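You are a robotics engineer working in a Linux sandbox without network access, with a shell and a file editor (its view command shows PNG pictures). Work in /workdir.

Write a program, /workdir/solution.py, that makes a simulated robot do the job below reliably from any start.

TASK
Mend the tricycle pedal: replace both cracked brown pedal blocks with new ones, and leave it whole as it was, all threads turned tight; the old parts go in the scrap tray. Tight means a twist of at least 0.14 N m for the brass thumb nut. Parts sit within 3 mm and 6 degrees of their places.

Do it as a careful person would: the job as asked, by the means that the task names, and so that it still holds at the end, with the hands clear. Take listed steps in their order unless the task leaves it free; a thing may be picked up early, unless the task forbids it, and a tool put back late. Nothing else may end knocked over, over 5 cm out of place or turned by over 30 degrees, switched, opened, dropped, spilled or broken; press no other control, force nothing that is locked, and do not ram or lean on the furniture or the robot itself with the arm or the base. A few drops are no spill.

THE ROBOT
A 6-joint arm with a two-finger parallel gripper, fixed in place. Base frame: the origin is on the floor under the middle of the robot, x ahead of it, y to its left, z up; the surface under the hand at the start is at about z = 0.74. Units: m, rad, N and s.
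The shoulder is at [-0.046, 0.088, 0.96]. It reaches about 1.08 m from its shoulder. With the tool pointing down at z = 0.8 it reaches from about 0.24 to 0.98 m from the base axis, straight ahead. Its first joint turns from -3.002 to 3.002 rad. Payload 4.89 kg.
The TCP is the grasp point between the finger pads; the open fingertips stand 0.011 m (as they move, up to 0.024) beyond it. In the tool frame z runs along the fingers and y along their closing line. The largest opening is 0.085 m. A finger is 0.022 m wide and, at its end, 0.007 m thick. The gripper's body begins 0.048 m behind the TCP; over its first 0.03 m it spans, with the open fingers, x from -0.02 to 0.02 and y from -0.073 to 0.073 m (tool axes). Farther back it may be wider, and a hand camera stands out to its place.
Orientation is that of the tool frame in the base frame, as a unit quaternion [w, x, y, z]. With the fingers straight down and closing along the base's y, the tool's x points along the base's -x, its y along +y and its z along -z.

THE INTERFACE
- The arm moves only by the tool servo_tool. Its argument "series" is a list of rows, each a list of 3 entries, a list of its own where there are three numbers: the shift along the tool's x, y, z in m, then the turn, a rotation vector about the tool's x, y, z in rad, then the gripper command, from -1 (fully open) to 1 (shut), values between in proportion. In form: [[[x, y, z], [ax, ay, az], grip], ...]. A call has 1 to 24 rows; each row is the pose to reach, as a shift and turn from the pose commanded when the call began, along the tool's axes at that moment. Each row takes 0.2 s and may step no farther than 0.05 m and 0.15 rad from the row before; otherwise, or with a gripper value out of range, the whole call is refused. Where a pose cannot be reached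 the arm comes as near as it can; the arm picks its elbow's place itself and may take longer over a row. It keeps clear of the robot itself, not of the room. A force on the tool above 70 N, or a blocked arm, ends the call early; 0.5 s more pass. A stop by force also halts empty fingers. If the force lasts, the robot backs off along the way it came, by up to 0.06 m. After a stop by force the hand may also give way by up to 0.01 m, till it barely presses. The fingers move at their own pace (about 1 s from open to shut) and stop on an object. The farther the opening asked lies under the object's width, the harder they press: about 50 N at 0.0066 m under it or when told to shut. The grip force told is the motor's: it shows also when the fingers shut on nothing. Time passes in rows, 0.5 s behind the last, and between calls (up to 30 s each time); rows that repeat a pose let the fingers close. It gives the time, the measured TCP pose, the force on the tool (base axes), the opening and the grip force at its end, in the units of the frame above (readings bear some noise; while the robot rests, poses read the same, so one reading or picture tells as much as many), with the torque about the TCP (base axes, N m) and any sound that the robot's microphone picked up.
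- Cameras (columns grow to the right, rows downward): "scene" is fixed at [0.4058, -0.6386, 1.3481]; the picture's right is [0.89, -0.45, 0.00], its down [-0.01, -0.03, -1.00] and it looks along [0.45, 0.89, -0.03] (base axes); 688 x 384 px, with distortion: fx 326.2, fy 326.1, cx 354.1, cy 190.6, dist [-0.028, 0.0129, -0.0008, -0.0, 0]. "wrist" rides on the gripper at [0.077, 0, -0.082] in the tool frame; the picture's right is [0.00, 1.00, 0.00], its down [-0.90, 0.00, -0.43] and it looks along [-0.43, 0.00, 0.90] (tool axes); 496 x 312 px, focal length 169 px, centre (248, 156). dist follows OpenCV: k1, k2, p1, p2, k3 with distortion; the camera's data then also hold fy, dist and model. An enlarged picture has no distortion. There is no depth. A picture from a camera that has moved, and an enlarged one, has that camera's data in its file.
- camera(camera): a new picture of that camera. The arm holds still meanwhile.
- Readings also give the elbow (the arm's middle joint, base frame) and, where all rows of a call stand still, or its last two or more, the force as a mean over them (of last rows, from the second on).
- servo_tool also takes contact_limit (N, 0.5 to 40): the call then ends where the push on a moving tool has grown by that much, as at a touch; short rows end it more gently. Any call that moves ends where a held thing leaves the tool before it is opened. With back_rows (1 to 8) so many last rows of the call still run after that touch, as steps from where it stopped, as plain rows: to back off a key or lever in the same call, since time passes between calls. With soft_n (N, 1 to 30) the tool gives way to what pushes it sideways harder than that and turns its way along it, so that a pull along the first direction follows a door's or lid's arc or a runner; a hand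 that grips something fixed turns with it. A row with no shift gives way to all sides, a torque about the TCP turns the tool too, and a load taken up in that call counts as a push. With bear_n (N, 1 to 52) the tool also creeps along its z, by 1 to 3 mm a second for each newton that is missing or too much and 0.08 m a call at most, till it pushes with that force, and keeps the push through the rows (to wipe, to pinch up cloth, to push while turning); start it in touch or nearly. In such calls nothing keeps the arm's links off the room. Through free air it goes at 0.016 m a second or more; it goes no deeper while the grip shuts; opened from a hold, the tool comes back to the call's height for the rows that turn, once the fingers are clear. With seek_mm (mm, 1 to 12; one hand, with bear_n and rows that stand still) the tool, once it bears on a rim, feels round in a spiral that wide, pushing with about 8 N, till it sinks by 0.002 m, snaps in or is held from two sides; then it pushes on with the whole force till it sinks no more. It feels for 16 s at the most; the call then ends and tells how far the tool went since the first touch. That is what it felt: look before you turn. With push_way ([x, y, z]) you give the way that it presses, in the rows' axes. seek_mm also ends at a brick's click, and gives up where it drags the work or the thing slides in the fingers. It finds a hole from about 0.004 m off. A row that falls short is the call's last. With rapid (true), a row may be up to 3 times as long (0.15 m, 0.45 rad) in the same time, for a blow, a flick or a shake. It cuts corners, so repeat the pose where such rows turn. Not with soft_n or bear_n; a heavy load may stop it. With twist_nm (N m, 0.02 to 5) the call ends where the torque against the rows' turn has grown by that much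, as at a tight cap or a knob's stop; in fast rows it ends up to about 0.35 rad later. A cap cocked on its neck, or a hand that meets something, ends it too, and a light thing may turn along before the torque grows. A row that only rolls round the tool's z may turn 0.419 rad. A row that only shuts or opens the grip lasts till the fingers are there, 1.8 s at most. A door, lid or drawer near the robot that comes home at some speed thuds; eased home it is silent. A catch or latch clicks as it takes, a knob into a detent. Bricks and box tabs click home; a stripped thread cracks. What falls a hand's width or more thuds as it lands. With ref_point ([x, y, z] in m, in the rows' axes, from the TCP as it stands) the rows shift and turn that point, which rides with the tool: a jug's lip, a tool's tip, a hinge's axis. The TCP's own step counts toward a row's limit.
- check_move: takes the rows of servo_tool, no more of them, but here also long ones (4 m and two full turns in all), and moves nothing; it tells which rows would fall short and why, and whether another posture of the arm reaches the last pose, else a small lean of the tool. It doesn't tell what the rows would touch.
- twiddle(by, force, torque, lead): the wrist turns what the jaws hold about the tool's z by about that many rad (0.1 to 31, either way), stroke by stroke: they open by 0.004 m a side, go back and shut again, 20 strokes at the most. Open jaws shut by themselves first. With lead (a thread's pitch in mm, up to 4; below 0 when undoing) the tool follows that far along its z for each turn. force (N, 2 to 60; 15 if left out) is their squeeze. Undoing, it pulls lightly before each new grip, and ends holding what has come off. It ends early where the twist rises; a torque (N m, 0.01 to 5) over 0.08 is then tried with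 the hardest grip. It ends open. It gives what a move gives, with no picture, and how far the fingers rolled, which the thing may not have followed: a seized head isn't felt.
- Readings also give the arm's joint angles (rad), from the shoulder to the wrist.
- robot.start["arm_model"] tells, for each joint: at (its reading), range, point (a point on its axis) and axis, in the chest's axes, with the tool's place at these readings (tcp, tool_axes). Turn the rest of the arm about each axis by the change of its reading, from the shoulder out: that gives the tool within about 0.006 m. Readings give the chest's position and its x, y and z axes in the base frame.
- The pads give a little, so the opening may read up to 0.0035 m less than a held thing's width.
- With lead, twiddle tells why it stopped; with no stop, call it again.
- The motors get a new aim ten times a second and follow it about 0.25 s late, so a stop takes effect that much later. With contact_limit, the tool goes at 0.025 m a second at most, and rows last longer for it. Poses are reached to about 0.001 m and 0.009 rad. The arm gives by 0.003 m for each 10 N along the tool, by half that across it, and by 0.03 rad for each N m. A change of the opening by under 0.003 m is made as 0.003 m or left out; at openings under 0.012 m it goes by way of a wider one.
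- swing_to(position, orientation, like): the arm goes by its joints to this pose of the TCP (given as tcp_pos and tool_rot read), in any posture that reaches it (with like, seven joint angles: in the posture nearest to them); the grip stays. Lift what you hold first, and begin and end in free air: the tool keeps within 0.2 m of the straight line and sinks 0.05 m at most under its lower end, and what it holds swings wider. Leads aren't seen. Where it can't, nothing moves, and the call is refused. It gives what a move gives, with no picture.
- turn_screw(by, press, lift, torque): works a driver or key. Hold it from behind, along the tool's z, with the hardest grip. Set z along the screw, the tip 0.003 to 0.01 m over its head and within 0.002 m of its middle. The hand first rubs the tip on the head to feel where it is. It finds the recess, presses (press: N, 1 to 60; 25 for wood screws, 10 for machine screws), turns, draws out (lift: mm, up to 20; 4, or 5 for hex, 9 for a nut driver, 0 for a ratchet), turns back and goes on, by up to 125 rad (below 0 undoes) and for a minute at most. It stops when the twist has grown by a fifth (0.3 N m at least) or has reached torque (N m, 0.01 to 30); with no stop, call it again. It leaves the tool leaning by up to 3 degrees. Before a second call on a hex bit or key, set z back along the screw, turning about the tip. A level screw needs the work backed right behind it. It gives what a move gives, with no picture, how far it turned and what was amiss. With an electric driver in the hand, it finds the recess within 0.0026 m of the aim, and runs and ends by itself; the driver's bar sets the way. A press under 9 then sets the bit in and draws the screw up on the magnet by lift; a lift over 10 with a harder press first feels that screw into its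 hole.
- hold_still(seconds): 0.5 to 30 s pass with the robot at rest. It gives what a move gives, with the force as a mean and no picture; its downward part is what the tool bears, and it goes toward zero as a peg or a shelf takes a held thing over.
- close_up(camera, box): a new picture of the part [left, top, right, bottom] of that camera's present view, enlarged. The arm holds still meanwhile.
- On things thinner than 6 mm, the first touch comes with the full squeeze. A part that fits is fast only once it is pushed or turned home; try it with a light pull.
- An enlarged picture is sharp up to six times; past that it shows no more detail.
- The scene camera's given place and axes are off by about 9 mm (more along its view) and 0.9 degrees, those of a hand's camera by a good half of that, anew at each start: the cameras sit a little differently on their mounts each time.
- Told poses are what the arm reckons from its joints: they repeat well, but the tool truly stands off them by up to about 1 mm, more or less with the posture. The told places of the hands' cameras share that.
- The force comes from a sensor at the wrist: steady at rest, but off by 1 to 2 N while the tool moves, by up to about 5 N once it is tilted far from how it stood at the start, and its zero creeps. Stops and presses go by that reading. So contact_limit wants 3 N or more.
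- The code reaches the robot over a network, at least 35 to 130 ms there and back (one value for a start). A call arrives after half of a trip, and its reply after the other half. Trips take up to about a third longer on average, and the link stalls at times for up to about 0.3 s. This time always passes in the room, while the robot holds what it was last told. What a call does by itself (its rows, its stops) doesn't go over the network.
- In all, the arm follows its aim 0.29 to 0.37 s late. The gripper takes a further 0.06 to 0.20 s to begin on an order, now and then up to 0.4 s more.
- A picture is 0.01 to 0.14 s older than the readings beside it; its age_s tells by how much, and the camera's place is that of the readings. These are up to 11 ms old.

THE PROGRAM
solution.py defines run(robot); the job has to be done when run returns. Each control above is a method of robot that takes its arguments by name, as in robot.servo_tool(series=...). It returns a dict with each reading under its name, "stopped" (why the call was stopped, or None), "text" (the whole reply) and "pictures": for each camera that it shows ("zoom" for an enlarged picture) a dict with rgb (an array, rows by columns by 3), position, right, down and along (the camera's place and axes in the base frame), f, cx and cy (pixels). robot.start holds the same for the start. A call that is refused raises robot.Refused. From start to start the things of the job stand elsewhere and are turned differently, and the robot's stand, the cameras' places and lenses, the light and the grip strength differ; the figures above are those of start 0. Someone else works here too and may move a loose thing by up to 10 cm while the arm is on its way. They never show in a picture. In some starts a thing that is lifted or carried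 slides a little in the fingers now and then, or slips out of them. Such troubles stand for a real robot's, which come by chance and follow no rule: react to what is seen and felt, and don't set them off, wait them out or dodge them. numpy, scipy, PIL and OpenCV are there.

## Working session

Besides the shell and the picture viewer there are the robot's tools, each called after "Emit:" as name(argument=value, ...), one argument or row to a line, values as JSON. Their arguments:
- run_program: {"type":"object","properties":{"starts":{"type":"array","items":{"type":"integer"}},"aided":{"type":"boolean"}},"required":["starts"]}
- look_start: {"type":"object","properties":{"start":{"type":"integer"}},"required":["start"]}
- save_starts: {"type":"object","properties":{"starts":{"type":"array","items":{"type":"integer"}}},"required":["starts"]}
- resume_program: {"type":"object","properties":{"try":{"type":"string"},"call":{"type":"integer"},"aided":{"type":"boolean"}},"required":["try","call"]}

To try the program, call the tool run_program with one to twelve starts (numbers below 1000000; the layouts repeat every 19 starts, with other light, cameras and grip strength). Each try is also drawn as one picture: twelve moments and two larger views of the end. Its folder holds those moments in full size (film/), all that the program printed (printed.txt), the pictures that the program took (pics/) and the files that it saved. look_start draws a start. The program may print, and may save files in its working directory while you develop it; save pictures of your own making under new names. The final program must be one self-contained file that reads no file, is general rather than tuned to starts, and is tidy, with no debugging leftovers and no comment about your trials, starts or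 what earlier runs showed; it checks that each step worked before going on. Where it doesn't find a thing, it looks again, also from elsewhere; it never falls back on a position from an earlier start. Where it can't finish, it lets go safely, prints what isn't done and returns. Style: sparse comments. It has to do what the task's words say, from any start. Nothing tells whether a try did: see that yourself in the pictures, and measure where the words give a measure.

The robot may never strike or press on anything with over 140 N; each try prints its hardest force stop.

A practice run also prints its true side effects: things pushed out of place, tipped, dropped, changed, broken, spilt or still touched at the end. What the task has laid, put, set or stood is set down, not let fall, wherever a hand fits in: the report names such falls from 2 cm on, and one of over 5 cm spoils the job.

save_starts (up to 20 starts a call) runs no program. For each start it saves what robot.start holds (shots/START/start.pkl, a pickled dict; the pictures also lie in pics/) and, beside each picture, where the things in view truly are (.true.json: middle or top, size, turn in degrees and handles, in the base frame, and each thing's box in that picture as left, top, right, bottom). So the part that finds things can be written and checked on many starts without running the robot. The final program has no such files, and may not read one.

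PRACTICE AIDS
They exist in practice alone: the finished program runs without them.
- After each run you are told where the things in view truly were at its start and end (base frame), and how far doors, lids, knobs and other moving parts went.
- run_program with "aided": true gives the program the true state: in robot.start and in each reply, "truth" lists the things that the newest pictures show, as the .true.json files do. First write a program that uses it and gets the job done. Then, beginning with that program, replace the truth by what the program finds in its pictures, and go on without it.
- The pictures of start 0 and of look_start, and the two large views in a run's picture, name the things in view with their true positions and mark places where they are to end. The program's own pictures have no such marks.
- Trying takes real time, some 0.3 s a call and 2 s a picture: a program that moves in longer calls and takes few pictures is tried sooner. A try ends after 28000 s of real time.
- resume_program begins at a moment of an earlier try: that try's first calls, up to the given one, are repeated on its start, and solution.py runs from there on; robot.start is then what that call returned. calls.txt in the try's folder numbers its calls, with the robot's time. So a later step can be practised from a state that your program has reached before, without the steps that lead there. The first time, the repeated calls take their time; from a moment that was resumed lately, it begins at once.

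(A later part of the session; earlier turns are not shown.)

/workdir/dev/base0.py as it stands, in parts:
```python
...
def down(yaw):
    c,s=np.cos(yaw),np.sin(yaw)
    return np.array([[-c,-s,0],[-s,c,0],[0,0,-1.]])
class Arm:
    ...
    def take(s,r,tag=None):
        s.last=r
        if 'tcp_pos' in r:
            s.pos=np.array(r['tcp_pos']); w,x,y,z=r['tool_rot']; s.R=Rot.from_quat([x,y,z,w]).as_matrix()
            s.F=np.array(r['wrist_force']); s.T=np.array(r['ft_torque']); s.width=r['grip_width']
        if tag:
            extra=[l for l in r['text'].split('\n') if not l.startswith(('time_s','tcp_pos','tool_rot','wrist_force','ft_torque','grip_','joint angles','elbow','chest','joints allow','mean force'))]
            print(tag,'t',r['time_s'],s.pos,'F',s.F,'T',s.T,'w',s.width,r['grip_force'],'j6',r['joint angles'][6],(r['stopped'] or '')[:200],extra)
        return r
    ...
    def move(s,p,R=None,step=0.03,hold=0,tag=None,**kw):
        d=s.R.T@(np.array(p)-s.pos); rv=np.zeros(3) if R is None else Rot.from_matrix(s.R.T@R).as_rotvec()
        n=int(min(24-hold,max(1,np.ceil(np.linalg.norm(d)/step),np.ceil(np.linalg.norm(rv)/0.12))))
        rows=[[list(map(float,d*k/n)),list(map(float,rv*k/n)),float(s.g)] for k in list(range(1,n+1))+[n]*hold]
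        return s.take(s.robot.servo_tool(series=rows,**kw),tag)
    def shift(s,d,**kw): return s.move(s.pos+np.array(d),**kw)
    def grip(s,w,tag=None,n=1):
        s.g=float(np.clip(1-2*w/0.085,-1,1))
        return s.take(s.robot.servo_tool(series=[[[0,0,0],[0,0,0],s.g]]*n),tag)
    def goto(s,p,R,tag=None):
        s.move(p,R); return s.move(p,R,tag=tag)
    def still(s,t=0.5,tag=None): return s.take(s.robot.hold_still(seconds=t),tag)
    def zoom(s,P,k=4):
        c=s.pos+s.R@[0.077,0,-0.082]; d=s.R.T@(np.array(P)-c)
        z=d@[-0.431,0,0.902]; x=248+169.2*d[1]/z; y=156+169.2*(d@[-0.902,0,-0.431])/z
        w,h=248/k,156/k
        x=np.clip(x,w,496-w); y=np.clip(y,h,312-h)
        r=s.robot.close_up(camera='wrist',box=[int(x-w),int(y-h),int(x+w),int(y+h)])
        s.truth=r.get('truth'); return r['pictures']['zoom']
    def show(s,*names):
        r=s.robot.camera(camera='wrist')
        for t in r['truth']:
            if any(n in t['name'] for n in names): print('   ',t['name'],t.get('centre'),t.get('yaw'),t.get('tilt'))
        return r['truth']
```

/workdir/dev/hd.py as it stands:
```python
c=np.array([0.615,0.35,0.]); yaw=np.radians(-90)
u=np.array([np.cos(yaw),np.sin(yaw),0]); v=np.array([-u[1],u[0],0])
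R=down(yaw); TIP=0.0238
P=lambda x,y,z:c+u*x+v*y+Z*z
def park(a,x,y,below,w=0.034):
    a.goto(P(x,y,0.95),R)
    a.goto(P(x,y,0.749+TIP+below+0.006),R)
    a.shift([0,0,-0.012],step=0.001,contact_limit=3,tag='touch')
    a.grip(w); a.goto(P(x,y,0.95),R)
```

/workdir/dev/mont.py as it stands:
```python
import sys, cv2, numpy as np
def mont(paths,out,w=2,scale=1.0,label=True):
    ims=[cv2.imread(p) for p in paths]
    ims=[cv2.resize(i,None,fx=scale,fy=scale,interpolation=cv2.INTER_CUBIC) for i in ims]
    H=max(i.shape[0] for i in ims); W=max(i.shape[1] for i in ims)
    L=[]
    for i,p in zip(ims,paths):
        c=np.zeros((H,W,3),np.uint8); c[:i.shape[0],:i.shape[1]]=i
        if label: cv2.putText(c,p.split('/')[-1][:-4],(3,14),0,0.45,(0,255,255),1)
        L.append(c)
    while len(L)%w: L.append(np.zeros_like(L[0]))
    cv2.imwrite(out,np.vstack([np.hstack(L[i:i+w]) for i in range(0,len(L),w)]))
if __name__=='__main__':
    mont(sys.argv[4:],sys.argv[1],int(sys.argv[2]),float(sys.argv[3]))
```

View /workdir/runs/006_start4/film.png

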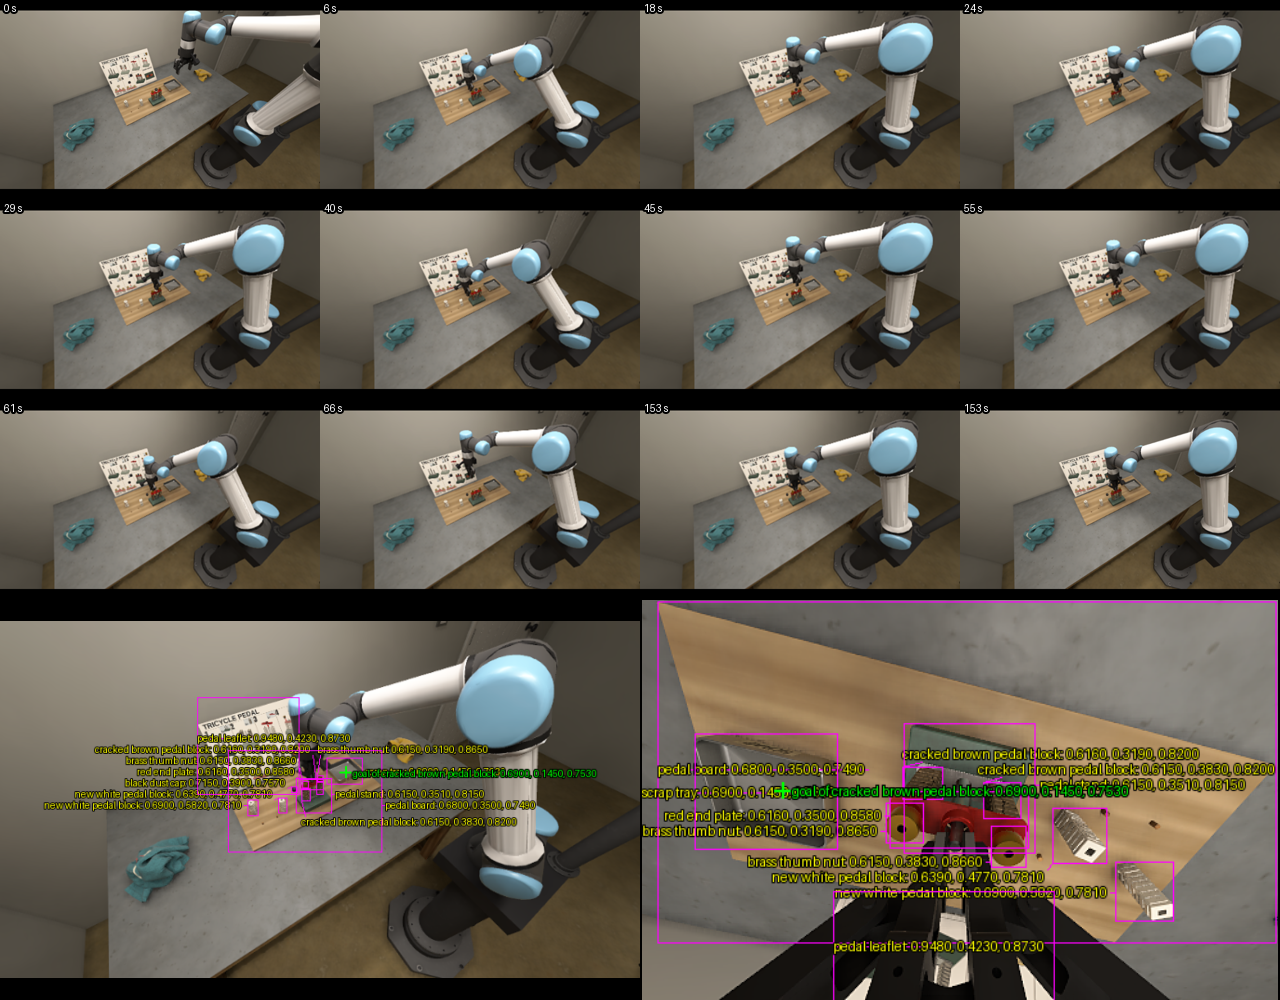

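```bash
cd /workdir; tail -8 runs/006_start4/calls.txt; ls runs/006_start4/film runs/006_start4/pics; python3 dev/mont.py dev/m.png 3 1.0 $(ls runs/006_start4/pics/*.png | tail -3)
```

```text
52 68.3 s servo_tool
53 69.8 s servo_tool
54 70.7 s servo_tool
55 72.0 s servo_tool
56 72.9 s servo_tool
57 153.0 s twiddle
58 153.0 s close_up
59 153.1 s camera
runs/006_start4/film:
00_0s.png
01_6s.png
02_18s.png
03_24s.png
04_29s.png
05_40s.png
06_45s.png
07_55s.png
08_61s.png
09_66s.png
10_153s.png
11_153s.png

runs/006_start4/pics:
054_zoom.json
054_zoom.png
073_zoom.json
073_zoom.png
074_wrist.json
074_wrist.png
```

View /workdir/dev/m.png

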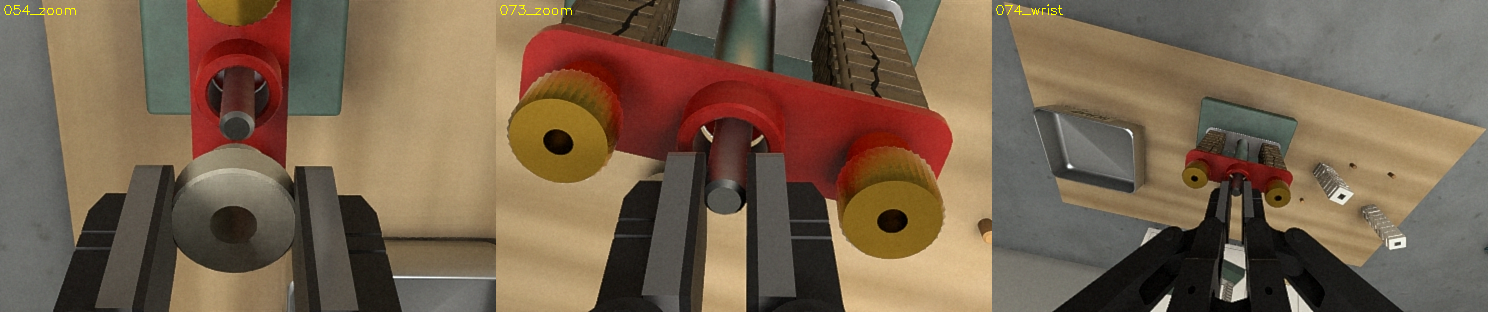

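```bash
cd /workdir; sed -i "s/(r\['stopped'\] or '')\[:200\],extra/[e[:150] for e in extra]/" dev/base0.py
cat > dev/e3.py <<'E'
def roll(a,ang,dz,tag=None,**kw):
    n=int(np.ceil(abs(ang)/0.4))
    rows=[[[0,0,float(dz*k/n)],[0,0,float(ang*k/n)],a.g] for k in range(1,n+1)]
    return a.take(a.robot.servo_tool(series=rows,**kw),tag)
def run(robot):
    a=Arm(robot); a.g=1-2*0.03/0.085
    a.grip(0.026)
    roll(a,0.9,0,'pre')
    for s in range(4):
        a.grip(0.017,'grip')
        for k in range(2):
            roll(a,-2.8,-2.8/6.283*0.001,'undo')
        a.shift([0,0,0.0015],tag='pull')
        a.shift([0,0,-0.0015])
        a.show('nut')
        a.grip(0.026,'open')
        roll(a,2.8,0); roll(a,2.8,0,'back')
E
cat dev/base0.py dev/hd.py dev/e3.py > solution.py
```

```text
(no output)
```

Emit:
resume_program(
  try="runs/006_start4",
  call=56,
  aided=true,
)

```text
start 4: the program ran to its end; ended at 130 s after 38 calls; force stops 0; side effects: none; picture: runs/007_start4/film.png
truly, at the start (base frame, m): new white pedal block middle [0.69, 0.582, 0.781], turned 125.0 degrees; new white pedal block middle [0.639, 0.477, 0.781], turned -11.0 degrees; red end plate middle [0.615, 0.35, 0.858], turned -90.0 degrees; nylon spindle bush middle [0.615, 0.35, 0.863], turned -90.0 degrees; brass thumb nut middle [0.615, 0.382, 0.865], turned -90.0 degrees; brass thumb nut middle [0.615, 0.318, 0.865], turned -90.0 degrees; black dust cap middle [0.615, 0.35, 0.88], turned -90.0 degrees; cracked brown pedal block middle [0.615, 0.382, 0.82], turned -90.0 degrees; cracked brown pedal block middle [0.615, 0.318, 0.82], turned -90.0 degrees; scrap tray top [0.69, 0.145, 0.753], turned -90.0 degrees; pedal stand middle [0.615, 0.35, 0.815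], turned -90.0 degrees; scrap tray middle [0.69, 0.145, 0.763], turned -90.0 degrees; pedal board middle [0.68, 0.35, 0.749], turned -90.0 degrees
truly, at the end (base frame, m): new white pedal block middle [0.69, 0.582, 0.781], turned 125.0 degrees; new white pedal block middle [0.639, 0.477, 0.781], turned -11.0 degrees; red end plate middle [0.615, 0.35, 0.858], turned -90.0 degrees; nylon spindle bush middle [0.715, 0.339, 0.757], turned -90.0 degrees; brass thumb nut middle [0.615, 0.382, 0.868], turned 106.0 degrees; brass thumb nut middle [0.615, 0.318, 0.865], turned -90.0 degrees; black dust cap middle [0.715, 0.39, 0.757], turned -90.0 degrees; cracked brown pedal block middle [0.615, 0.382, 0.82], turned -90.0 degrees; cracked brown pedal block middle [0.615, 0.318, 0.82], turned -90.0 degrees; scrap tray top [0.69, 0.145, 0.753], turned -90.0 degrees; pedal stand middle [0.615, 0.35, 0.815], turned -90.0 degrees; pedal board middle [0.68, 0.35, 0.749], turned -90.0 degrees; scrap tray middle [0.69, 0.145, 0.763], turned -90.0 degrees; pedal leaflet middle [0.948, 0.423, 0.873], turned -89.0 degrees
[ 0.5  0.2 -5.5] T [-0.02  0.    0.  ] w 0.0193 17.7 j6 -2.731 []
    brass thumb nut [0.615, 0.382, 0.866] -135.0 0
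    brass thumb nut [0.615, 0.318, 0.865] -90.0 0
open t 84.8 [0.6145 0.3824 0.8907] F [-0.1  0.1  0. ] T [-0.04 -0.01 -0.01] w 0.0255 0.1 j6 -2.731 []
back t 89.0 [0.6146 0.3823 0.8906] F [-0.2 -0.1  0.1] T [ 0.01 -0.03  0.  ] w 0.0255 0.1 j6 2.866 []
grip t 90.3 [0.6147 0.3823 0.8906] F [ 0.  -0.2  0.2] T [ 0.   -0.02 -0.02] w 0.0199 18.6 j6 2.868 []
undo t 92.5 [0.6146 0.3824 0.8909] F [-0.3 -0.3  0. ] T [ 0.04 -0.03 -0.02] w 0.0199 19.1 j6 0.072 []
undo t 94.7 [0.6146 0.3824 0.8914] F [-0.5 -0.4  0.1] T [ 0.01 -0.06 -0.03] w 0.0199 19.2 j6 -2.73 []
pull t 95.7 [0.6146 0.3824 0.8914] F [ 0.6  0.1 -5. ] T [-0.01  0.   -0.02] w 0.0199 19.4 j6 -2.73 []
    brass thumb nut [0.615, 0.382, 0.866] -174.0 0
    brass thumb nut [0.615, 0.318, 0.865] -90.0 0
open t 97.9 [0.6146 0.3824 0.8914] F [0.1 0.  0.2] T [-0.02  0.02  0.  ] w 0.026 0.0 j6 -2.73 []
back t 102.2 [0.6148 0.3823 0.8914] F [ 0.2 -0.2  0.2] T [ 0.01  0.05 -0.01] w 0.026 0.0 j6 2.868 []
grip t 103.3 [0.6146 0.3824 0.8915] F [1.5 2.5 0.2] T [ 0.03 -0.01  0.  ] w 0.0199 18.9 j6 2.869 []
undo t 105.4 [0.6145 0.3823 0.8918] F [ 0.2 -0.2  0.2] T [ 0.    0.   -0.03] w 0.0199 18.8 j6 0.07 []
undo t 107.6 [0.6149 0.3825 0.8921] F [0.4 0.  0. ] T [ 0.02  0.05 -0.02] w 0.0199 19.4 j6 -2.73 []
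pull t 108.5 [0.6149 0.3825 0.8921] F [ 0.4  0.  -5.4] T [0.03 0.   0.01] w 0.0199 18.8 j6 -2.73 []
    brass thumb nut [0.615, 0.382, 0.867] 146.0 0
    brass thumb nut [0.615, 0.318, 0.865] -90.0 0
open t 112.5 [0.6147 0.382  0.8925] F [-0.1 -0.2  0.1] T [ 0.02  0.01 -0.02] w 0.026 0.0 j6 -2.73 []
back t 116.7 [0.6148 0.3819 0.8923] F [-0.1  0.   0. ] T [-0.01 -0.01  0.  ] w 0.026 0.0 j6 2.869 []
grip t 117.8 [0.6146 0.3822 0.8924] F [-0.4  0.   0.1] T [ 0.04 -0.02 -0.01] w 0.0196 18.8 j6 2.869 []
undo t 120.0 [0.6151 0.3823 0.8927] F [ 1.6  2.3 -0.2] T [ 0.04 -0.04 -0.02] w 0.0196 19.0 j6 0.066 []
undo t 122.2 [0.6147 0.3823 0.8931] F [-0.3 -0.6  0.2] T [ 0.07 -0.04 -0.02] w 0.0193 18.9 j6 -2.724 []
pull t 123.1 [0.6147 0.3823 0.8931] F [ 0.  -0.4 -2.7] T [ 0.08 -0.05  0.  ] w 0.0193 18.8 j6 -2.726 []
    brass thumb nut [0.615, 0.382, 0.868] 106.0 0
    brass thumb nut [0.615, 0.318, 0.865] -90.0 0
open t 125.8 [0.6147 0.3823 0.8931] F [-0.1 -0.5  0. ] T [ 0.07 -0.01 -0.02] w 0.0255 0.0 j6 -2.726 []
back t 130.1 [0.6146 0.3823 0.8931] F [ 0.1 -0.2 -0.1] T [ 0.04  0.02 -0.01] w 0.0255 0.0 j6 2.871 []
```

```bash
cd /workdir; cat >> dev/hd.py <<'E'
def roll(a,ang,dz,tag=None,**kw):
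    n=int(np.ceil(abs(ang)/0.4))
    rows=[[[0,0,float(dz*k/n)],[0,0,float(ang*k/n)],a.g] for k in range(1,n+1)]
    return a.take(a.robot.servo_tool(series=rows,**kw),tag)
E
cat > dev/e4.py <<'E'
def undo(a):
    for s in range(14):
        a.grip(0.017)
        roll(a,-5.6,-5.6/6.283*0.001)
        z=a.pos[2]
        a.move(a.pos+Z*0.002,tag='pull %d'%s)
        if a.F[2]>-2.0 and a.pos[2]-z>0.001: return
        rows=[[[0,0,0.002],[0,0,0],a.g]]
        a.take(a.robot.servo_tool(series=rows))
        a.grip(0.026)
        roll(a,5.6,0)
def run(robot):
    a=Arm(robot); a.g=1-2*0.026/0.085
    undo(a)
    a.show('nut')
    a.shift([0,0,0.03],tag='lift')
    a.zoom(a.pos-Z*0.035)
    a.goto(a.pos,R)
    park(a,0.05,0.1,0.0115,0.03)
    a.show('nut')
    x=0.032
    a.goto(P(x,0,0.95),R)
    a.goto(P(x,0,0.8665+TIP),R,'at nut')
    a.grip(0.026); roll(a,0.9,0)
    a.grip(0.017)
    for k in range(4): roll(a,-0.03,0,'break')
    a.grip(0.026)
    roll(a,0.12,0)
    undo(a)
    a.shift([0,0,0.03],tag='lift')
    a.goto(a.pos,R)
    a.goto(a.pos,R)
    park(a,0.09,0.1,0.0115,0.036)
    a.goto(P(0.02,0,0.92),R)
    a.zoom(P(0,0,0.86),2.5)
    a.show('nut')
E
cat dev/base0.py dev/hd.py dev/e4.py > solution.py; tail -2 runs/007_start4/calls.txt
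```

```text
93 127.9 s servo_tool
94 130.1 s servo_tool
```

Emit:
resume_program(
  try="runs/007_start4",
  call=94,
  aided=true,
)

```text
start 4: the program ran to its end; ended at 206 s after 62 calls; force stops 0; side effects: none; picture: runs/008_start4/film.png
truly, at the start (base frame, m): new white pedal block middle [0.69, 0.582, 0.781], turned 125.0 degrees; new white pedal block middle [0.639, 0.477, 0.781], turned -11.0 degrees; red end plate middle [0.615, 0.35, 0.858], turned -90.0 degrees; nylon spindle bush middle [0.615, 0.35, 0.863], turned -90.0 degrees; brass thumb nut middle [0.615, 0.382, 0.865], turned -90.0 degrees; brass thumb nut middle [0.615, 0.318, 0.865], turned -90.0 degrees; black dust cap middle [0.615, 0.35, 0.88], turned -90.0 degrees; cracked brown pedal block middle [0.615, 0.382, 0.82], turned -90.0 degrees; cracked brown pedal block middle [0.615, 0.318, 0.82], turned -90.0 degrees; scrap tray top [0.69, 0.145, 0.753], turned -90.0 degrees; pedal stand middle [0.615, 0.35, 0.815], turned -90.0 degrees; scrap tray middle [0.69, 0.145, 0.763], turned -90.0 degrees; pedal board middle [0.68, 0.35, 0.749], turned -90.0 degrees
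truly, at the end (base frame, m): new white pedal block middle [0.69, 0.582, 0.781], turned 125.0 degrees; new white pedal block middle [0.639, 0.477, 0.781], turned -11.0 degrees; red end plate middle [0.615, 0.35, 0.858], turned -90.0 degrees; nylon spindle bush middle [0.715, 0.339, 0.757], turned -90.0 degrees; brass thumb nut middle [0.629, 0.436, 0.759], turned 3.0 degrees; brass thumb nut middle [0.615, 0.318, 0.865], turned -90.0 degrees; black dust cap middle [0.715, 0.39, 0.757], turned -90.0 degrees; cracked brown pedal block middle [0.615, 0.382, 0.82], turned -90.0 degrees; cracked brown pedal block middle [0.615, 0.318, 0.82], turned -90.0 degrees; scrap tray top [0.69, 0.145, 0.753], turned -90.0 degrees; pedal stand middle [0.615, 0.35, 0.815], turned -90.0 degrees; pedal board middle [0.68, 0.35, 0.749], turned -90.0 degrees; scrap tray middle [0.69, 0.145, 0.763], turned -90.0 degrees; pedal leaflet middle [0.948, 0.423, 0.873], turned -89.0 degrees
pull 0 t 135.7 [0.6147 0.3823 0.8939] F [ 0.3  0.1 -5.5] T [ 0.01 -0.01  0.  ] w 0.0196 19.1 j6 -2.728 []
pull 1 t 146.8 [0.6148 0.3824 0.8949] F [ 0.3 -0.3 -5.1] T [ 0.06 -0.03 -0.01] w 0.0199 19.1 j6 -2.73 []
pull 2 t 158.3 [0.6147 0.3822 0.8974] F [ 0.   0.1 -0.3] T [ 0.04 -0.01 -0.01] w 0.0196 17.6 j6 -2.733 []
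    brass thumb nut [0.615, 0.382, 0.872] -13.0 0
    brass thumb nut [0.615, 0.318, 0.865] -90.0 0
lift t 159.5 [0.6146 0.382  0.9277] F [ 0.2 -0.4 -0.3] T [ 0.05  0.05 -0.02] w 0.0196 17.3 j6 -2.733 []
touch t 169.0 [0.6151 0.3853 0.9151] F [ 0.  -0.2 -0.2] T [0.02 0.   0.02] w 0.0196 17.7 j6 -3.056 []
    brass thumb nut [0.629, 0.436, 0.759] 3.0 0
    brass thumb nut [0.615, 0.318, 0.865] -90.0 0
at nut t 175.9 [0.6139 0.387  0.9154] F [0. 0. 0.] T [0. 0. 0.] w 0.0297 0.0 j6 -3.063 ['out of reach, approached as far as the arm can: row 1 (row 1: joint 6 at its end (1 is at the shoulder); short by 0.007 m and 0.105 rad)']
break t 180.8 [0.614  0.387  0.9156] F [ 0.1 -0.3  0. ] T [ 0.01  0.01 -0.01] w 0.0168 0.0 j6 -2.192 []
break t 181.7 [0.6139 0.3871 0.9156] F [-0.1 -0.6  0.4] T [0.07 0.   0.01] w 0.0168 0.0 j6 -2.22 []
break t 182.6 [0.6139 0.3871 0.9157] F [ 0.4 -0.6  0.3] T [0.08 0.08 0.01] w 0.0168 0.0 j6 -2.25 []
break t 183.5 [0.6139 0.3871 0.9157] F [ 0.3 -0.3  0.1] T [0.03 0.05 0.  ] w 0.0168 0.0 j6 -2.279 []
pull 0 t 188.9 [0.6132 0.3873 0.9172] F [ 0.4 -0.2  0.2] T [ 0.01  0.07 -0.02] w 0.0168 0.1 j6 -3.061 []
lift t 190.0 [0.6135 0.3875 0.9477] F [-0.2  0.  -0.1] T [ 0.   -0.01 -0.02] w 0.0168 0.1 j6 -3.061 []
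touch t 200.6 [0.6122 0.3933 0.9335] F [-0.3  0.2  0.5] T [-0.02 -0.03  0.01] w 0.0168 0.1 j6 -3.061 []
    brass thumb nut [0.629, 0.436, 0.759] 3.0 0
    brass thumb nut [0.615, 0.318, 0.865] -90.0 0
```

```bash
cd /workdir; sed -n 1,200p runs/008_start4/calls.txt | sed -n '105,116p'
cat >> dev/hd.py <<'E'
def undo(a,tag=None):
    for s in range(14):
        a.grip(0.017)
        roll(a,-5.6,-5.6/6.283*0.001)
        z=a.pos[2]
        a.move(a.pos+Z*0.002,tag=tag)
        if a.F[2]>-2.0 and a.pos[2]-z>0.001: print('free',s,a.pos); return
        rows=[[[0,0,0.002],[0,0,0],a.g]]
        a.take(a.robot.servo_tool(series=rows))
        a.grip(0.026)
        roll(a,5.6,0)
E
cat > dev/e5.py <<'E'
def run(robot):
    a=Arm(robot); a.g=1-2*0.017/0.085
    roll(a,4.6,0)
    a.goto(a.pos,R)
    park(a,0.05,0.1,0.0115,0.03)
    x=0.032
    a.goto(P(x,0,0.95),R)
    a.goto(P(x,0,0.8665+TIP),R,'at nut')
    a.grip(0.026); roll(a,0.9,0)
    a.grip(0.017)
    for k in range(4): roll(a,-0.03,0,'break')
    a.grip(0.026)
    roll(a,0.12,0)
    undo(a)
    a.shift([0,0,0.03],tag='lift')
    roll(a,4.6,0)
    a.goto(a.pos,R)
    a.zoom(a.pos-Z*0.035)
    park(a,0.09,0.1,0.0115,0.036)
    a.goto(P(0.04,0,0.92),R)
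    a.zoom(P(0,0,0.86),2.5)
    a.goto(P(0,0,0.92),R)
    a.goto(P(0,0,0.8565+TIP),R,'at plate')
    a.grip(0.018,'grip plate')
    a.shift([0,0,0.003],tag='pull')
    a.shift([0,0,0.04],step=0.005,tag='lift')
    a.zoom(a.pos-Z*0.035,2.5)
    park(a,0.0,0.15,0.0045,0.036)
    a.goto(P(0.04,0,0.92),R)
    a.zoom(P(0,0,0.86),2.5)
    a.goto(P(x,0,0.92),R)
    a.goto(P(x,0,0.835+TIP),R,'at block')
    a.grip(0.018,'grip block')
    a.shift([0,0,0.003],tag='pull')
    a.shift([0,0,0.03],step=0.005,tag='lift')
    a.shift([0,0,0.06],step=0.005,tag='lift')
    a.zoom(a.pos-Z*0.06,2.5)
    a.show('nut','plate','cracked')
E
cat dev/base0.py dev/hd.py dev/e5.py > solution.py
```

```text
105 149.1 s servo_tool
106 152.6 s servo_tool
107 153.9 s servo_tool
108 157.4 s servo_tool
109 158.3 s servo_tool
110 158.4 s camera
111 159.5 s servo_tool
112 159.5 s close_up
113 161.1 s servo_tool
114 162.0 s servo_tool
115 163.0 s servo_tool
116 163.9 s servo_tool
```

Emit:
resume_program(
  try="runs/008_start4",
  call=111,
  aided=true,
)

```text
start 4: the program ran to its end; ended at 329 s after 108 calls; force stops 0; side effects: pedal worn is still touched; picture: runs/009_start4/film.png
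truly, at the start (base frame, m): new white pedal block middle [0.69, 0.582, 0.781], turned 125.0 degrees; new white pedal block middle [0.639, 0.477, 0.781], turned -11.0 degrees; red end plate middle [0.615, 0.35, 0.858], turned -90.0 degrees; nylon spindle bush middle [0.615, 0.35, 0.863], turned -90.0 degrees; brass thumb nut middle [0.615, 0.382, 0.865], turned -90.0 degrees; brass thumb nut middle [0.615, 0.318, 0.865], turned -90.0 degrees; black dust cap middle [0.615, 0.35, 0.88], turned -90.0 degrees; cracked brown pedal block middle [0.615, 0.382, 0.82], turned -90.0 degrees; cracked brown pedal block middle [0.615, 0.318, 0.82], turned -90.0 degrees; scrap tray top [0.69, 0.145, 0.753], turned -90.0 degrees; pedal stand middle [0.615, 0.35, 0.815], turned -90.0 degrees; scrap tray middle [0.69, 0.145, 0.763], turned -90.0 degrees; pedal board middle [0.68, 0.35, 0.749], turned -90.0 degrees
truly, at the end (base frame, m): new white pedal block middle [0.69, 0.582, 0.781], turned 125.0 degrees; new white pedal block middle [0.639, 0.477, 0.781], turned -11.0 degrees; red end plate middle [0.765, 0.35, 0.755], turned -90.0 degrees; nylon spindle bush middle [0.715, 0.339, 0.757], turned -90.0 degrees; brass thumb nut middle [0.715, 0.299, 0.759], turned 78.0 degrees; brass thumb nut middle [0.715, 0.26, 0.759], turned 77.0 degrees; black dust cap middle [0.715, 0.39, 0.757], turned -90.0 degrees; cracked brown pedal block middle [0.615, 0.382, 0.82], turned -90.0 degrees; cracked brown pedal block middle [0.615, 0.318, 0.912], turned -90.0 degrees; scrap tray top [0.69, 0.145, 0.753], turned -90.0 degrees; pedal stand middle [0.615, 0.35, 0.815], turned -90.0 degrees; pedal board middle [0.68, 0.35, 0.749], turned -90.0 degrees; scrap tray middle [0.69, 0.145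, 0.763], turned -90.0 degrees; pedal leaflet middle [0.948, 0.423, 0.873], turned -89.0 degrees
"stopped in row 9: the force on the tool changed by as much as was asked; the commanded pose now lies on the row's line, as far along as the tool got"]
at nut t 180.8 [0.6149 0.3187 0.8906] F [0.2 0.  0.8] T [0.01 0.05 0.01] w 0.0297 0.0 j6 1.881 []
break t 186.0 [0.6145 0.318  0.8905] F [0.3 0.3 0.5] T [-0.05  0.05 -0.01] w 0.0196 18.7 j6 2.754 []
break t 186.9 [0.6145 0.318  0.8905] F [-0.2 -0.2  0.8] T [ 0.04 -0.01 -0.01] w 0.0196 18.9 j6 2.724 []
break t 187.8 [0.6145 0.318  0.8905] F [ 0.3 -0.1  0.4] T [ 0.02  0.01 -0.04] w 0.0196 18.3 j6 2.69 []
break t 188.7 [0.6145 0.318  0.8905] F [-0.1 -0.1  0.6] T [ 0.01 -0.04 -0.06] w 0.0193 18.5 j6 2.663 []
free 6 [0.6146 0.3184 0.899 ]
lift t 273.0 [0.6146 0.3182 0.9295] F [-0.3 -0.2 -0.1] T [ 0.04 -0.03 -0.01] w 0.0196 18.4 j6 -2.82 []
touch t 285.1 [0.7151 0.2603 0.7862] F [ 0.1 -0.2  1. ] T [0.03 0.02 0.01] w 0.0196 18.3 j6 1.752 ["stopped in row 7: the force on the tool changed by as much as was asked; the commanded pose now lies on the row's line, as far along as the tool got"]
at plate t 295.8 [0.615  0.3501 0.8803] F [ 0.  -0.5  0.8] T [0.06 0.01 0.01] w 0.0356 0.1 j6 1.925 []
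grip plate t 298.2 [0.6146 0.35   0.88  ] F [-0.2 -0.4  0.3] T [ 0.05 -0.03  0.  ] w 0.0207 19.7 j6 1.923 []
pull t 299.1 [0.6148 0.3499 0.883 ] F [-0.2  0.2 -0.5] T [-0.02 -0.02  0.  ] w 0.0207 20.1 j6 1.923 []
lift t 301.6 [0.6149 0.35   0.9235] F [-0.2  0.  -1.1] T [ 0.   -0.03 -0.01] w 0.0207 20.3 j6 1.923 []
touch t 309.9 [0.7644 0.3504 0.7773] F [ 0.3 -0.1  1. ] T [0.01 0.03 0.01] w 0.0207 20.2 j6 1.866 ["stopped in row 10: the force on the tool changed by as much as was asked; the commanded pose now lies on the row's line, as far along as the tool got"]
at block t 321.0 [0.6152 0.3183 0.8588] F [ 0.5 -0.2  0.3] T [0.02 0.07 0.  ] w 0.0364 0.1 j6 1.885 []
grip block t 322.5 [0.6148 0.3183 0.8588] F [-0.2  0.2  0.2] T [-0.02  0.04  0.01] w 0.0213 20.5 j6 1.885 []
pull t 323.4 [0.6149 0.3185 0.8612] F [ 0.   0.  -0.3] T [-0.01  0.04  0.  ] w 0.0213 20.4 j6 1.885 []
lift t 325.5 [0.6148 0.3185 0.8913] F [ 0.  -0.3 -0.5] T [ 0.04  0.01 -0.01] w 0.0221 22.5 j6 1.885 []
lift t 328.9 [0.6148 0.3184 0.9509] F [ 0.2  0.  -0.7] T [ 0.01  0.03 -0.01] w 0.0221 22.9 j6 1.885 []
    red end plate [0.765, 0.35, 0.755] -90.0 0
    brass thumb nut [0.715, 0.299, 0.759] 78.0 0
    brass thumb nut [0.715, 0.26, 0.759] 77.0 0
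    cracked brown pedal block [0.615, 0.382, 0.82] -90.0 0
    cracked brown pedal block [0.615, 0.318, 0.912] -90.0 0
```

```bash
cd /workdir; python3 dev/mont.py dev/m.png 3 1.2 $(ls runs/009_start4/pics/*.png | tail -6); tail -3 runs/009_start4/calls.txt
```

```text
217 328.9 s servo_tool
218 328.9 s close_up
219 329.0 s camera
```

View /workdir/dev/m.png

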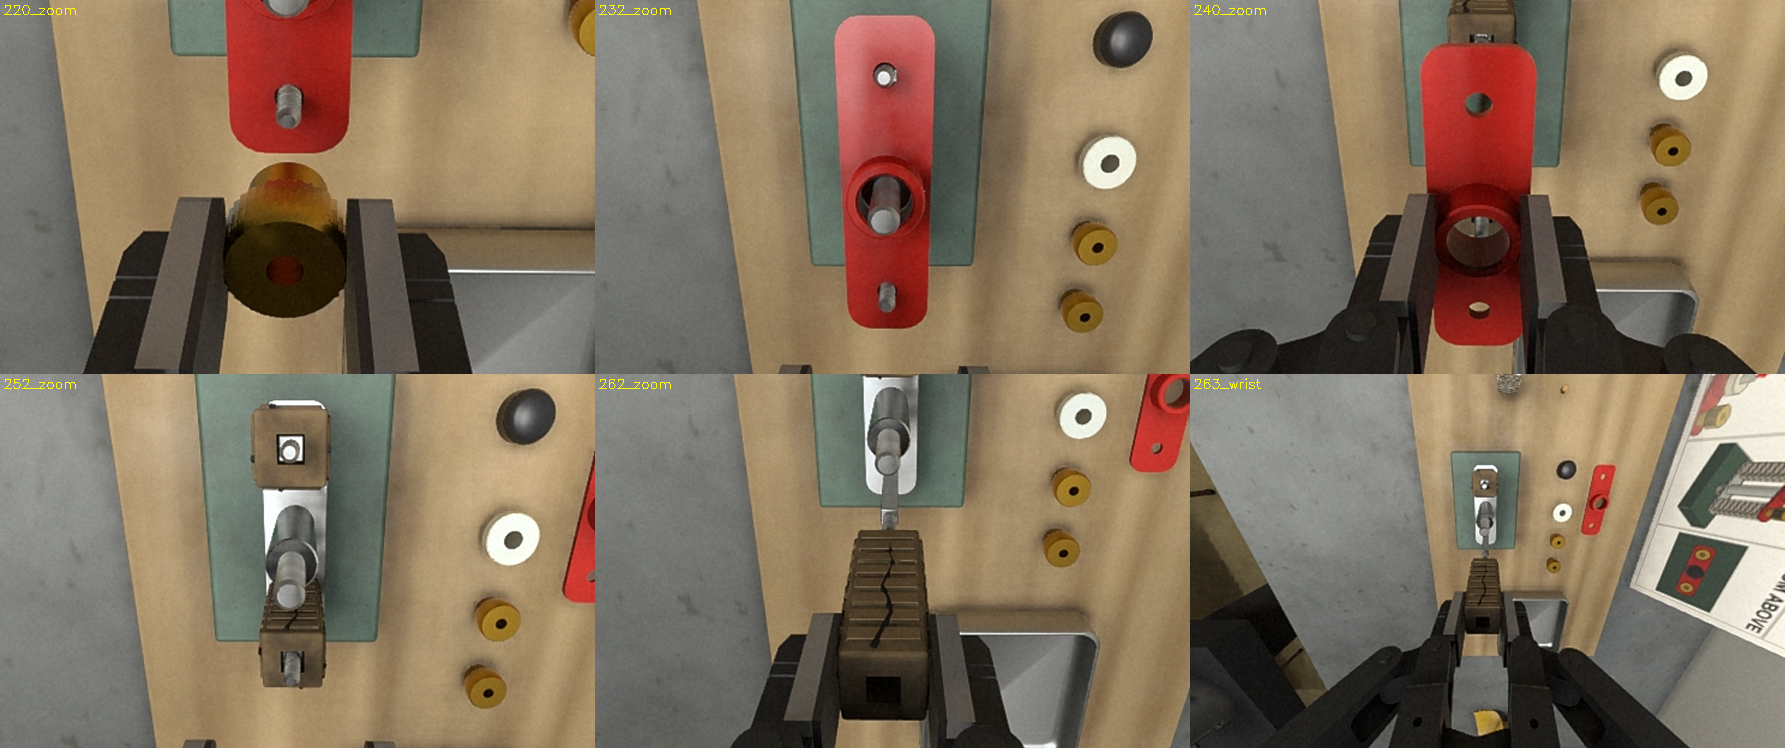

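```bash
cd /workdir; sed -i "s/\[e\[:150\] for e in extra\]/[e[:60] for e in extra]/" dev/base0.py
cat > dev/e6.py <<'E'
def run(robot):
    a=Arm(robot); a.g=1-2*0.018/0.085
    def tray(x):
        a.goto(P(x,0.075,0.96),R); a.goto(P(x,0.075,0.753+0.047+TIP+0.006),R)
        a.shift([0,0,-0.012],step=0.001,contact_limit=3,tag='touch'); a.grip(0.036); a.goto(P(x,0.075,0.95),R)
    tray(0.23)
    x=-0.032
    a.goto(P(x,0,0.92),R); a.goto(P(x,0,0.835+TIP),R); a.grip(0.018); a.shift([0,0,0.095],step=0.01)
    tray(0.18)
    for x,(bx,by,yw) in zip([0.032,-0.032],[(0.639,0.477,-101),(0.69,0.582,-55)]):
        Rb=down(np.radians(yw))
        a.goto(P(0,0,0.96),R)
        a.goto([bx,by,0.96],Rb); a.goto([bx,by,0.88],Rb); a.zoom([bx,by,0.81]); a.goto([bx,by,0.796+TIP],Rb); a.grip(0.018,'grip new')
        a.goto([bx,by,0.96],Rb)
        a.goto(P(x,0,0.96),R); a.goto(P(x,0,0.866+0.047+TIP),R,'over')
        a.zoom(P(x,0,0.87),3)
        a.move(P(x,0,0.785+0.047+TIP),step=0.004,contact_limit=5,tag='insert')
        a.grip(0.036); a.goto(P(x,0,0.95),R)
    a.goto(P(0,0.15,0.95),R); a.goto(P(0,0.15,0.7535+TIP),R); a.grip(0.018,'plate'); a.goto(P(0,0.15,0.93),R)
    a.goto(P(0,0,0.93),R); a.goto(P(0,0,0.884+0.0045+TIP),R)
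    a.move(P(0,0,0.85+0.0045+TIP),step=0.002,contact_limit=5,tag='insert plate')
    a.grip(0.032); a.goto(P(0,0,0.95),R)
    a.goto(P(0.05,0.1,0.95),R); a.goto(P(0.05,0.1,0.7605+TIP),R); a.grip(0.017,'nut'); a.goto(P(0.05,0.1,0.93),R)
    x=-0.032
    a.goto(P(x,0,0.93),R); a.goto(P(x,0,0.868+0.0115+TIP),R)
    roll(a,-4.6,0)
    a.move(P(x,0,0.858+0.0115+TIP),step=0.001,contact_limit=4,tag='insert nut')
    a.show('nut','plate','new')
E
cat dev/base0.py dev/hd.py dev/e6.py > solution.py
```

```text
(no output)
```

Emit:
resume_program(
  try="runs/009_start4",
  call=217,
  aided=true,
)

```text
start 4: the program ran to its end; ended at 459 s after 93 calls; force stops 0; side effects: pedal nut is still touched; picture: runs/010_start4/film.png
truly, at the start (base frame, m): new white pedal block middle [0.69, 0.582, 0.781], turned 125.0 degrees; new white pedal block middle [0.639, 0.477, 0.781], turned -11.0 degrees; red end plate middle [0.615, 0.35, 0.858], turned -90.0 degrees; nylon spindle bush middle [0.615, 0.35, 0.863], turned -90.0 degrees; brass thumb nut middle [0.615, 0.382, 0.865], turned -90.0 degrees; brass thumb nut middle [0.615, 0.318, 0.865], turned -90.0 degrees; black dust cap middle [0.615, 0.35, 0.88], turned -90.0 degrees; cracked brown pedal block middle [0.615, 0.382, 0.82], turned -90.0 degrees; cracked brown pedal block middle [0.615, 0.318, 0.82], turned -90.0 degrees; scrap tray top [0.69, 0.145, 0.753], turned -90.0 degrees; pedal stand middle [0.615, 0.35, 0.815], turned -90.0 degrees; scrap tray middle [0.69, 0.145, 0.763], turned -90.0 degrees; pedal board middle [0.68, 0.35, 0.749], turned -90.0 degrees
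truly, at the end (base frame, m): new white pedal block middle [0.615, 0.382, 0.82], turned 90.0 degrees; new white pedal block middle [0.615, 0.318, 0.82], turned -1.0 degrees; red end plate middle [0.615, 0.35, 0.858], turned -90.0 degrees; nylon spindle bush middle [0.715, 0.339, 0.757], turned -90.0 degrees; brass thumb nut middle [0.615, 0.382, 0.87], turned -20.0 degrees; brass thumb nut middle [0.715, 0.26, 0.759], turned 78.0 degrees; black dust cap middle [0.715, 0.39, 0.757], turned -90.0 degrees; cracked brown pedal block middle [0.69, 0.17, 0.785], turned -90.0 degrees; cracked brown pedal block middle [0.69, 0.12, 0.785], turned -90.0 degrees; scrap tray top [0.69, 0.145, 0.753], turned -90.0 degrees; pedal stand middle [0.615, 0.35, 0.815], turned -90.0 degrees; pedal board middle [0.68, 0.35, 0.749], turned -90.0 degrees; scrap tray middle [0.69, 0.145, 0.763], turned -90.0 degrees; pedal leaflet middle [0.948, 0.423, 0.873], turned -89.0 degrees
touch t 332.6 [0.6904 0.12   0.8261] F [0.1 0.2 0.9] T [-0.04 -0.01  0.03] w 0.0221 24.5 j6 1.546 ['stopped in row 7: the force on the tool changed by as much a']
touch t 355.8 [0.6904 0.1697 0.8244] F [ 0.3 -0.2  0.6] T [0.04 0.01 0.02] w 0.0213 18.8 j6 1.627 ['stopped in row 9: the force on the tool changed by as much a']
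grip new t 372.2 [0.6389 0.4774 0.8194] F [ 0.1 -0.4  0.6] T [0.05 0.02 0.03] w 0.0213 19.6 j6 2.267 []
over t 379.5 [0.6155 0.3176 0.937 ] F [ 0.  -0.2  0.1] T [0.04 0.03 0.01] w 0.0213 19.0 j6 1.885 []
insert t 384.7 [0.6152 0.3183 0.8584] F [ 0.7 -0.2  1. ] T [0.07 0.01 0.01] w 0.0221 21.9 j6 1.887 ['stopped in row 21: the force on the tool changed by as much ']
grip new t 400.4 [0.6902 0.5819 0.8194] F [ 0.1 -0.6  0.5] T [0.07 0.04 0.  ] w 0.0213 19.1 j6 1.555 []
over t 408.1 [0.6156 0.3815 0.9364] F [ 0.  -0.3  0.3] T [0.04 0.01 0.  ] w 0.0213 19.4 j6 1.967 []
insert t 413.2 [0.6148 0.3817 0.8585] F [ 0.9 -0.7  1.1] T [0.02 0.01 0.03] w 0.0213 19.1 j6 1.97 ['stopped in row 21: the force on the tool changed by as much ']
plate t 424.6 [0.7645 0.3497 0.7776] F [ 0.1 -0.2  0.4] T [0.03 0.03 0.02] w 0.0207 19.9 j6 1.868 []
insert plate t 436.3 [0.6146 0.3502 0.8804] F [ 0.2 -0.3  0.8] T [ 0.02 -0.01  0.01] w 0.0207 20.5 j6 1.925 ['stopped in row 17: the force on the tool changed by as much ']
nut t 446.6 [0.7145 0.2998 0.7844] F [ 0.  -0.7  0.4] T [0.1  0.   0.01] w 0.0193 19.5 j6 1.812 []
insert nut t 459.3 [0.6153 0.3822 0.8952] F [0.2 0.1 0.7] T [0.02 0.01 0.03] w 0.0193 19.2 j6 -2.627 ['stopped in row 10: the force on the tool changed by as much ']
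    new white pedal block [0.615, 0.382, 0.82] 90.0 0
    new white pedal block [0.615, 0.318, 0.82] -1.0 0
    red end plate [0.615, 0.35, 0.858] -90.0 0
    brass thumb nut [0.615, 0.382, 0.87] -20.0 0
    brass thumb nut [0.715, 0.26, 0.759] 78.0 0
```

```bash
cd /workdir; cat > dev/e7.py <<'E'
def run(robot):
    a=Arm(robot); a.g=1-2*0.017/0.085
    a.shift([0,0,-0.001],tag='press')
    for s in range(10):
        r=roll(a,5.5,5.5/6.283*0.001,'screw',twist_nm=0.08)
        t=[t for t in robot.camera(camera='wrist')['truth'] if 'nut' in t['name']][0]; print('  ',t['centre'],t['yaw'])
        if r['stopped']: break
        a.grip(0.026); roll(a,-5.5,0); a.grip(0.017)
    a.grip(0.026); roll(a,-1.5,0); a.grip(0.0,'hard'); a.still(tag='zero')
    for k in range(12):
        roll(a,0.05,0,'tighten')
        t=[t for t in robot.camera(camera='wrist')['truth'] if 'nut' in t['name']][0]; print('  ',t['centre'],t['yaw'])
        if abs(a.T[2])>0.3: break
E
cat dev/base0.py dev/hd.py dev/e7.py > solution.py; tail -2 runs/010_start4/calls.txt
```

```text
309 459.3 s servo_tool
310 459.4 s camera
```

Emit:
resume_program(
  try="runs/010_start4",
  call=309,
  aided=true,
)

```text
start 4: the program ran to its end; ended at 569 s after 79 calls; force stops 0; side effects: none; picture: runs/011_start4/film.png
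truly, at the start (base frame, m): new white pedal block middle [0.69, 0.582, 0.781], turned 125.0 degrees; new white pedal block middle [0.639, 0.477, 0.781], turned -11.0 degrees; red end plate middle [0.615, 0.35, 0.858], turned -90.0 degrees; nylon spindle bush middle [0.615, 0.35, 0.863], turned -90.0 degrees; brass thumb nut middle [0.615, 0.382, 0.865], turned -90.0 degrees; brass thumb nut middle [0.615, 0.318, 0.865], turned -90.0 degrees; black dust cap middle [0.615, 0.35, 0.88], turned -90.0 degrees; cracked brown pedal block middle [0.615, 0.382, 0.82], turned -90.0 degrees; cracked brown pedal block middle [0.615, 0.318, 0.82], turned -90.0 degrees; scrap tray top [0.69, 0.145, 0.753], turned -90.0 degrees; pedal stand middle [0.615, 0.35, 0.815], turned -90.0 degrees; scrap tray middle [0.69, 0.145, 0.763], turned -90.0 degrees; pedal board middle [0.68, 0.35, 0.749], turned -90.0 degrees
truly, at the end (base frame, m): new white pedal block middle [0.69, 0.582, 0.781], turned 125.0 degrees; new white pedal block middle [0.671, 0.449, 0.76], turned -63.0 degrees; red end plate middle [0.765, 0.35, 0.755], turned -90.0 degrees; nylon spindle bush middle [0.715, 0.339, 0.757], turned -90.0 degrees; brass thumb nut middle [0.715, 0.299, 0.759], turned 76.0 degrees; brass thumb nut middle [0.715, 0.26, 0.759], turned 78.0 degrees; black dust cap middle [0.715, 0.39, 0.757], turned -90.0 degrees; cracked brown pedal block middle [0.69, 0.17, 0.785], turned -90.0 degrees; cracked brown pedal block middle [0.69, 0.12, 0.785], turned -90.0 degrees; scrap tray top [0.69, 0.145, 0.753], turned -90.0 degrees; pedal stand middle [0.615, 0.35, 0.815], turned -90.0 degrees; pedal board middle [0.68, 0.35, 0.749], turned -90.0 degrees; scrap tray middle [0.69, 0.145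, 0.763], turned -90.0 degrees; pedal leaflet middle [0.948, 0.423, 0.873], turned -89.0 degrees
 []
   [0.715, 0.299, 0.759] 76.0
screw t 509.4 [0.6168 0.4149 0.8985] F [ 0.2 -0.4  0.2] T [ 0.04  0.04 -0.01] w 0.0171 0.1 j6 2.983 []
   [0.715, 0.299, 0.759] 76.0
screw t 518.7 [0.6167 0.4149 0.8979] F [-0.2 -0.1 -0.1] T [ 0.01 -0.03 -0.01] w 0.0171 0.1 j6 2.979 []
   [0.715, 0.299, 0.759] 76.0
screw t 528.0 [0.6166 0.4148 0.8963] F [ 0.1 -0.2  0.2] T [ 0.02  0.02 -0.02] w 0.0171 0.0 j6 2.981 []
   [0.715, 0.299, 0.759] 76.0
screw t 537.3 [0.6166 0.4149 0.8958] F [ 0.  -0.2 -0.1] T [ 0.02  0.02 -0.01] w 0.0171 0.0 j6 2.981 []
   [0.715, 0.299, 0.759] 76.0
screw t 546.8 [0.6169 0.4149 0.8951] F [ 0.   0.  -0.3] T [ 0.    0.   -0.02] w 0.0171 0.0 j6 2.979 []
   [0.715, 0.299, 0.759] 76.0
hard t 556.5 [0.616  0.4163 0.8948] F [ 0.  -0.4  0.1] T [ 0.05  0.   -0.01] w 0.0 37.0 j6 -3.061 []
zero t 557.5 [0.616  0.4163 0.8948] F [ 0.1 -0.7  0.1] T [ 0.09  0.02 -0.01] w 0.0 37.3 j6 -3.061 []
tighten t 558.5 [0.6159 0.4162 0.8948] F [ 0.2 -0.5  0. ] T [ 0.07  0.03 -0.02] w 0.0 36.6 j6 -3.012 []
   [0.715, 0.299, 0.759] 76.0
tighten t 559.4 [0.6159 0.4163 0.8948] F [ 0.2 -0.4  0.1] T [ 0.05  0.03 -0.01] w 0.0 37.1 j6 -2.958 []
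   [0.715, 0.299, 0.759] 76.0
tighten t 560.4 [0.6159 0.4163 0.8948] F [ 0.  -0.4 -0.3] T [ 0.05  0.   -0.01] w 0.0 36.2 j6 -2.913 []
   [0.715, 0.299, 0.759] 76.0
tighten t 561.3 [0.6159 0.4162 0.8948] F [-0.3 -0.4  0. ] T [ 0.05 -0.05 -0.02] w 0.0 36.8 j6 -2.859 []
   [0.715, 0.299, 0.759] 76.0
tighten t 562.3 [0.6159 0.4163 0.8948] F [ 0.2 -0.3  0.1] T [0.04 0.03 0.  ] w 0.0 37.3 j6 -2.813 []
   [0.715, 0.299, 0.759] 76.0
tighten t 563.3 [0.6159 0.4163 0.8948] F [ 0.  -0.3 -0.1] T [ 0.04  0.   -0.02] w 0.0 37.6 j6 -2.759 []
   [0.715, 0.299, 0.759] 76.0
tighten t 564.2 [0.6159 0.4163 0.8948] F [-0.1 -0.3 -0.3] T [ 0.04 -0.02 -0.02] w 0.0 37.5 j6 -2.712 []
   [0.715, 0.299, 0.759] 76.0
tighten t 565.4 [0.6159 0.4163 0.8948] F [ 0.1 -0.3  0.2] T [ 0.06  0.03 -0.01] w 0.0 37.5 j6 -2.663 []
   [0.715, 0.299, 0.759] 76.0
tighten t 566.3 [0.6159 0.4162 0.8948] F [ 0.7 -0.2  0.1] T [ 0.02  0.1  -0.02] w 0.0 37.2 j6 -2.609 []
   [0.715, 0.299, 0.759] 76.0
tighten t 567.3 [0.6159 0.4162 0.8948] F [ 0.2 -0.3  0. ] T [ 0.05  0.03 -0.02] w 0.0 37.4 j6 -2.564 []
   [0.715, 0.299, 0.759] 76.0
tighten t 568.3 [0.6158 0.4162 0.8948] F [0.4 0.  0.1] T [0.01 0.06 0.  ] w 0.0 36.9 j6 -2.508 []
   [0.715, 0.299, 0.759] 76.0
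tighten t 569.2 [0.6158 0.4162 0.8948] F [ 0.2 -0.2  0.3] T [ 0.03  0.03 -0.02] w 0.0 37.1 j6 -2.464 []
   [0.715, 0.299, 0.759] 76.0
```

```bash
cd /workdir; head -5 runs/011_start4/printed.txt | cut -c1-250; diff <(head -309 runs/010_start4/calls.txt) <(head -309 runs/011_start4/calls.txt) | head -20; ls runs/011_start4/
```

```text
press t 458.1 [0.6168 0.415  0.9041] F [-0.1  0.   0.4] T [ 0.   -0.01  0.01] w 0.0171 0.1 j6 -2.52 []
screw t 461.6 [0.6168 0.4149 0.903 ] F [ 0.1 -0.7  0.8] T [0.1  0.03 0.  ] w 0.0171 0.0 j6 2.979 []
   [0.715, 0.299, 0.759] 76.0
screw t 471.2 [0.6169 0.4152 0.9023] F [0.1 0.  0. ] T [0.   0.03 0.01] w 0.0171 0.0 j6 2.979 []
   [0.715, 0.299, 0.759] 76.0
252,309c252,309
< 252 376.8 s servo_tool
< 253 377.7 s servo_tool
< 254 378.6 s servo_tool
< 255 379.5 s servo_tool
< 256 379.6 s close_up
< 257 384.7 s servo_tool
< 258 386.0 s servo_tool
< 259 387.5 s servo_tool
< 260 388.4 s servo_tool
< 261 389.5 s servo_tool
< 262 390.5 s servo_tool
< 263 393.0 s servo_tool
< 264 393.9 s servo_tool
< 265 395.2 s servo_tool
< 266 396.1 s servo_tool
< 267 396.2 s close_up
< 268 397.5 s servo_tool
< 269 398.4 s servo_tool
< 270 400.4 s servo_tool
calls.txt
film
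film.png
pics
printed.txt
solution.py
```

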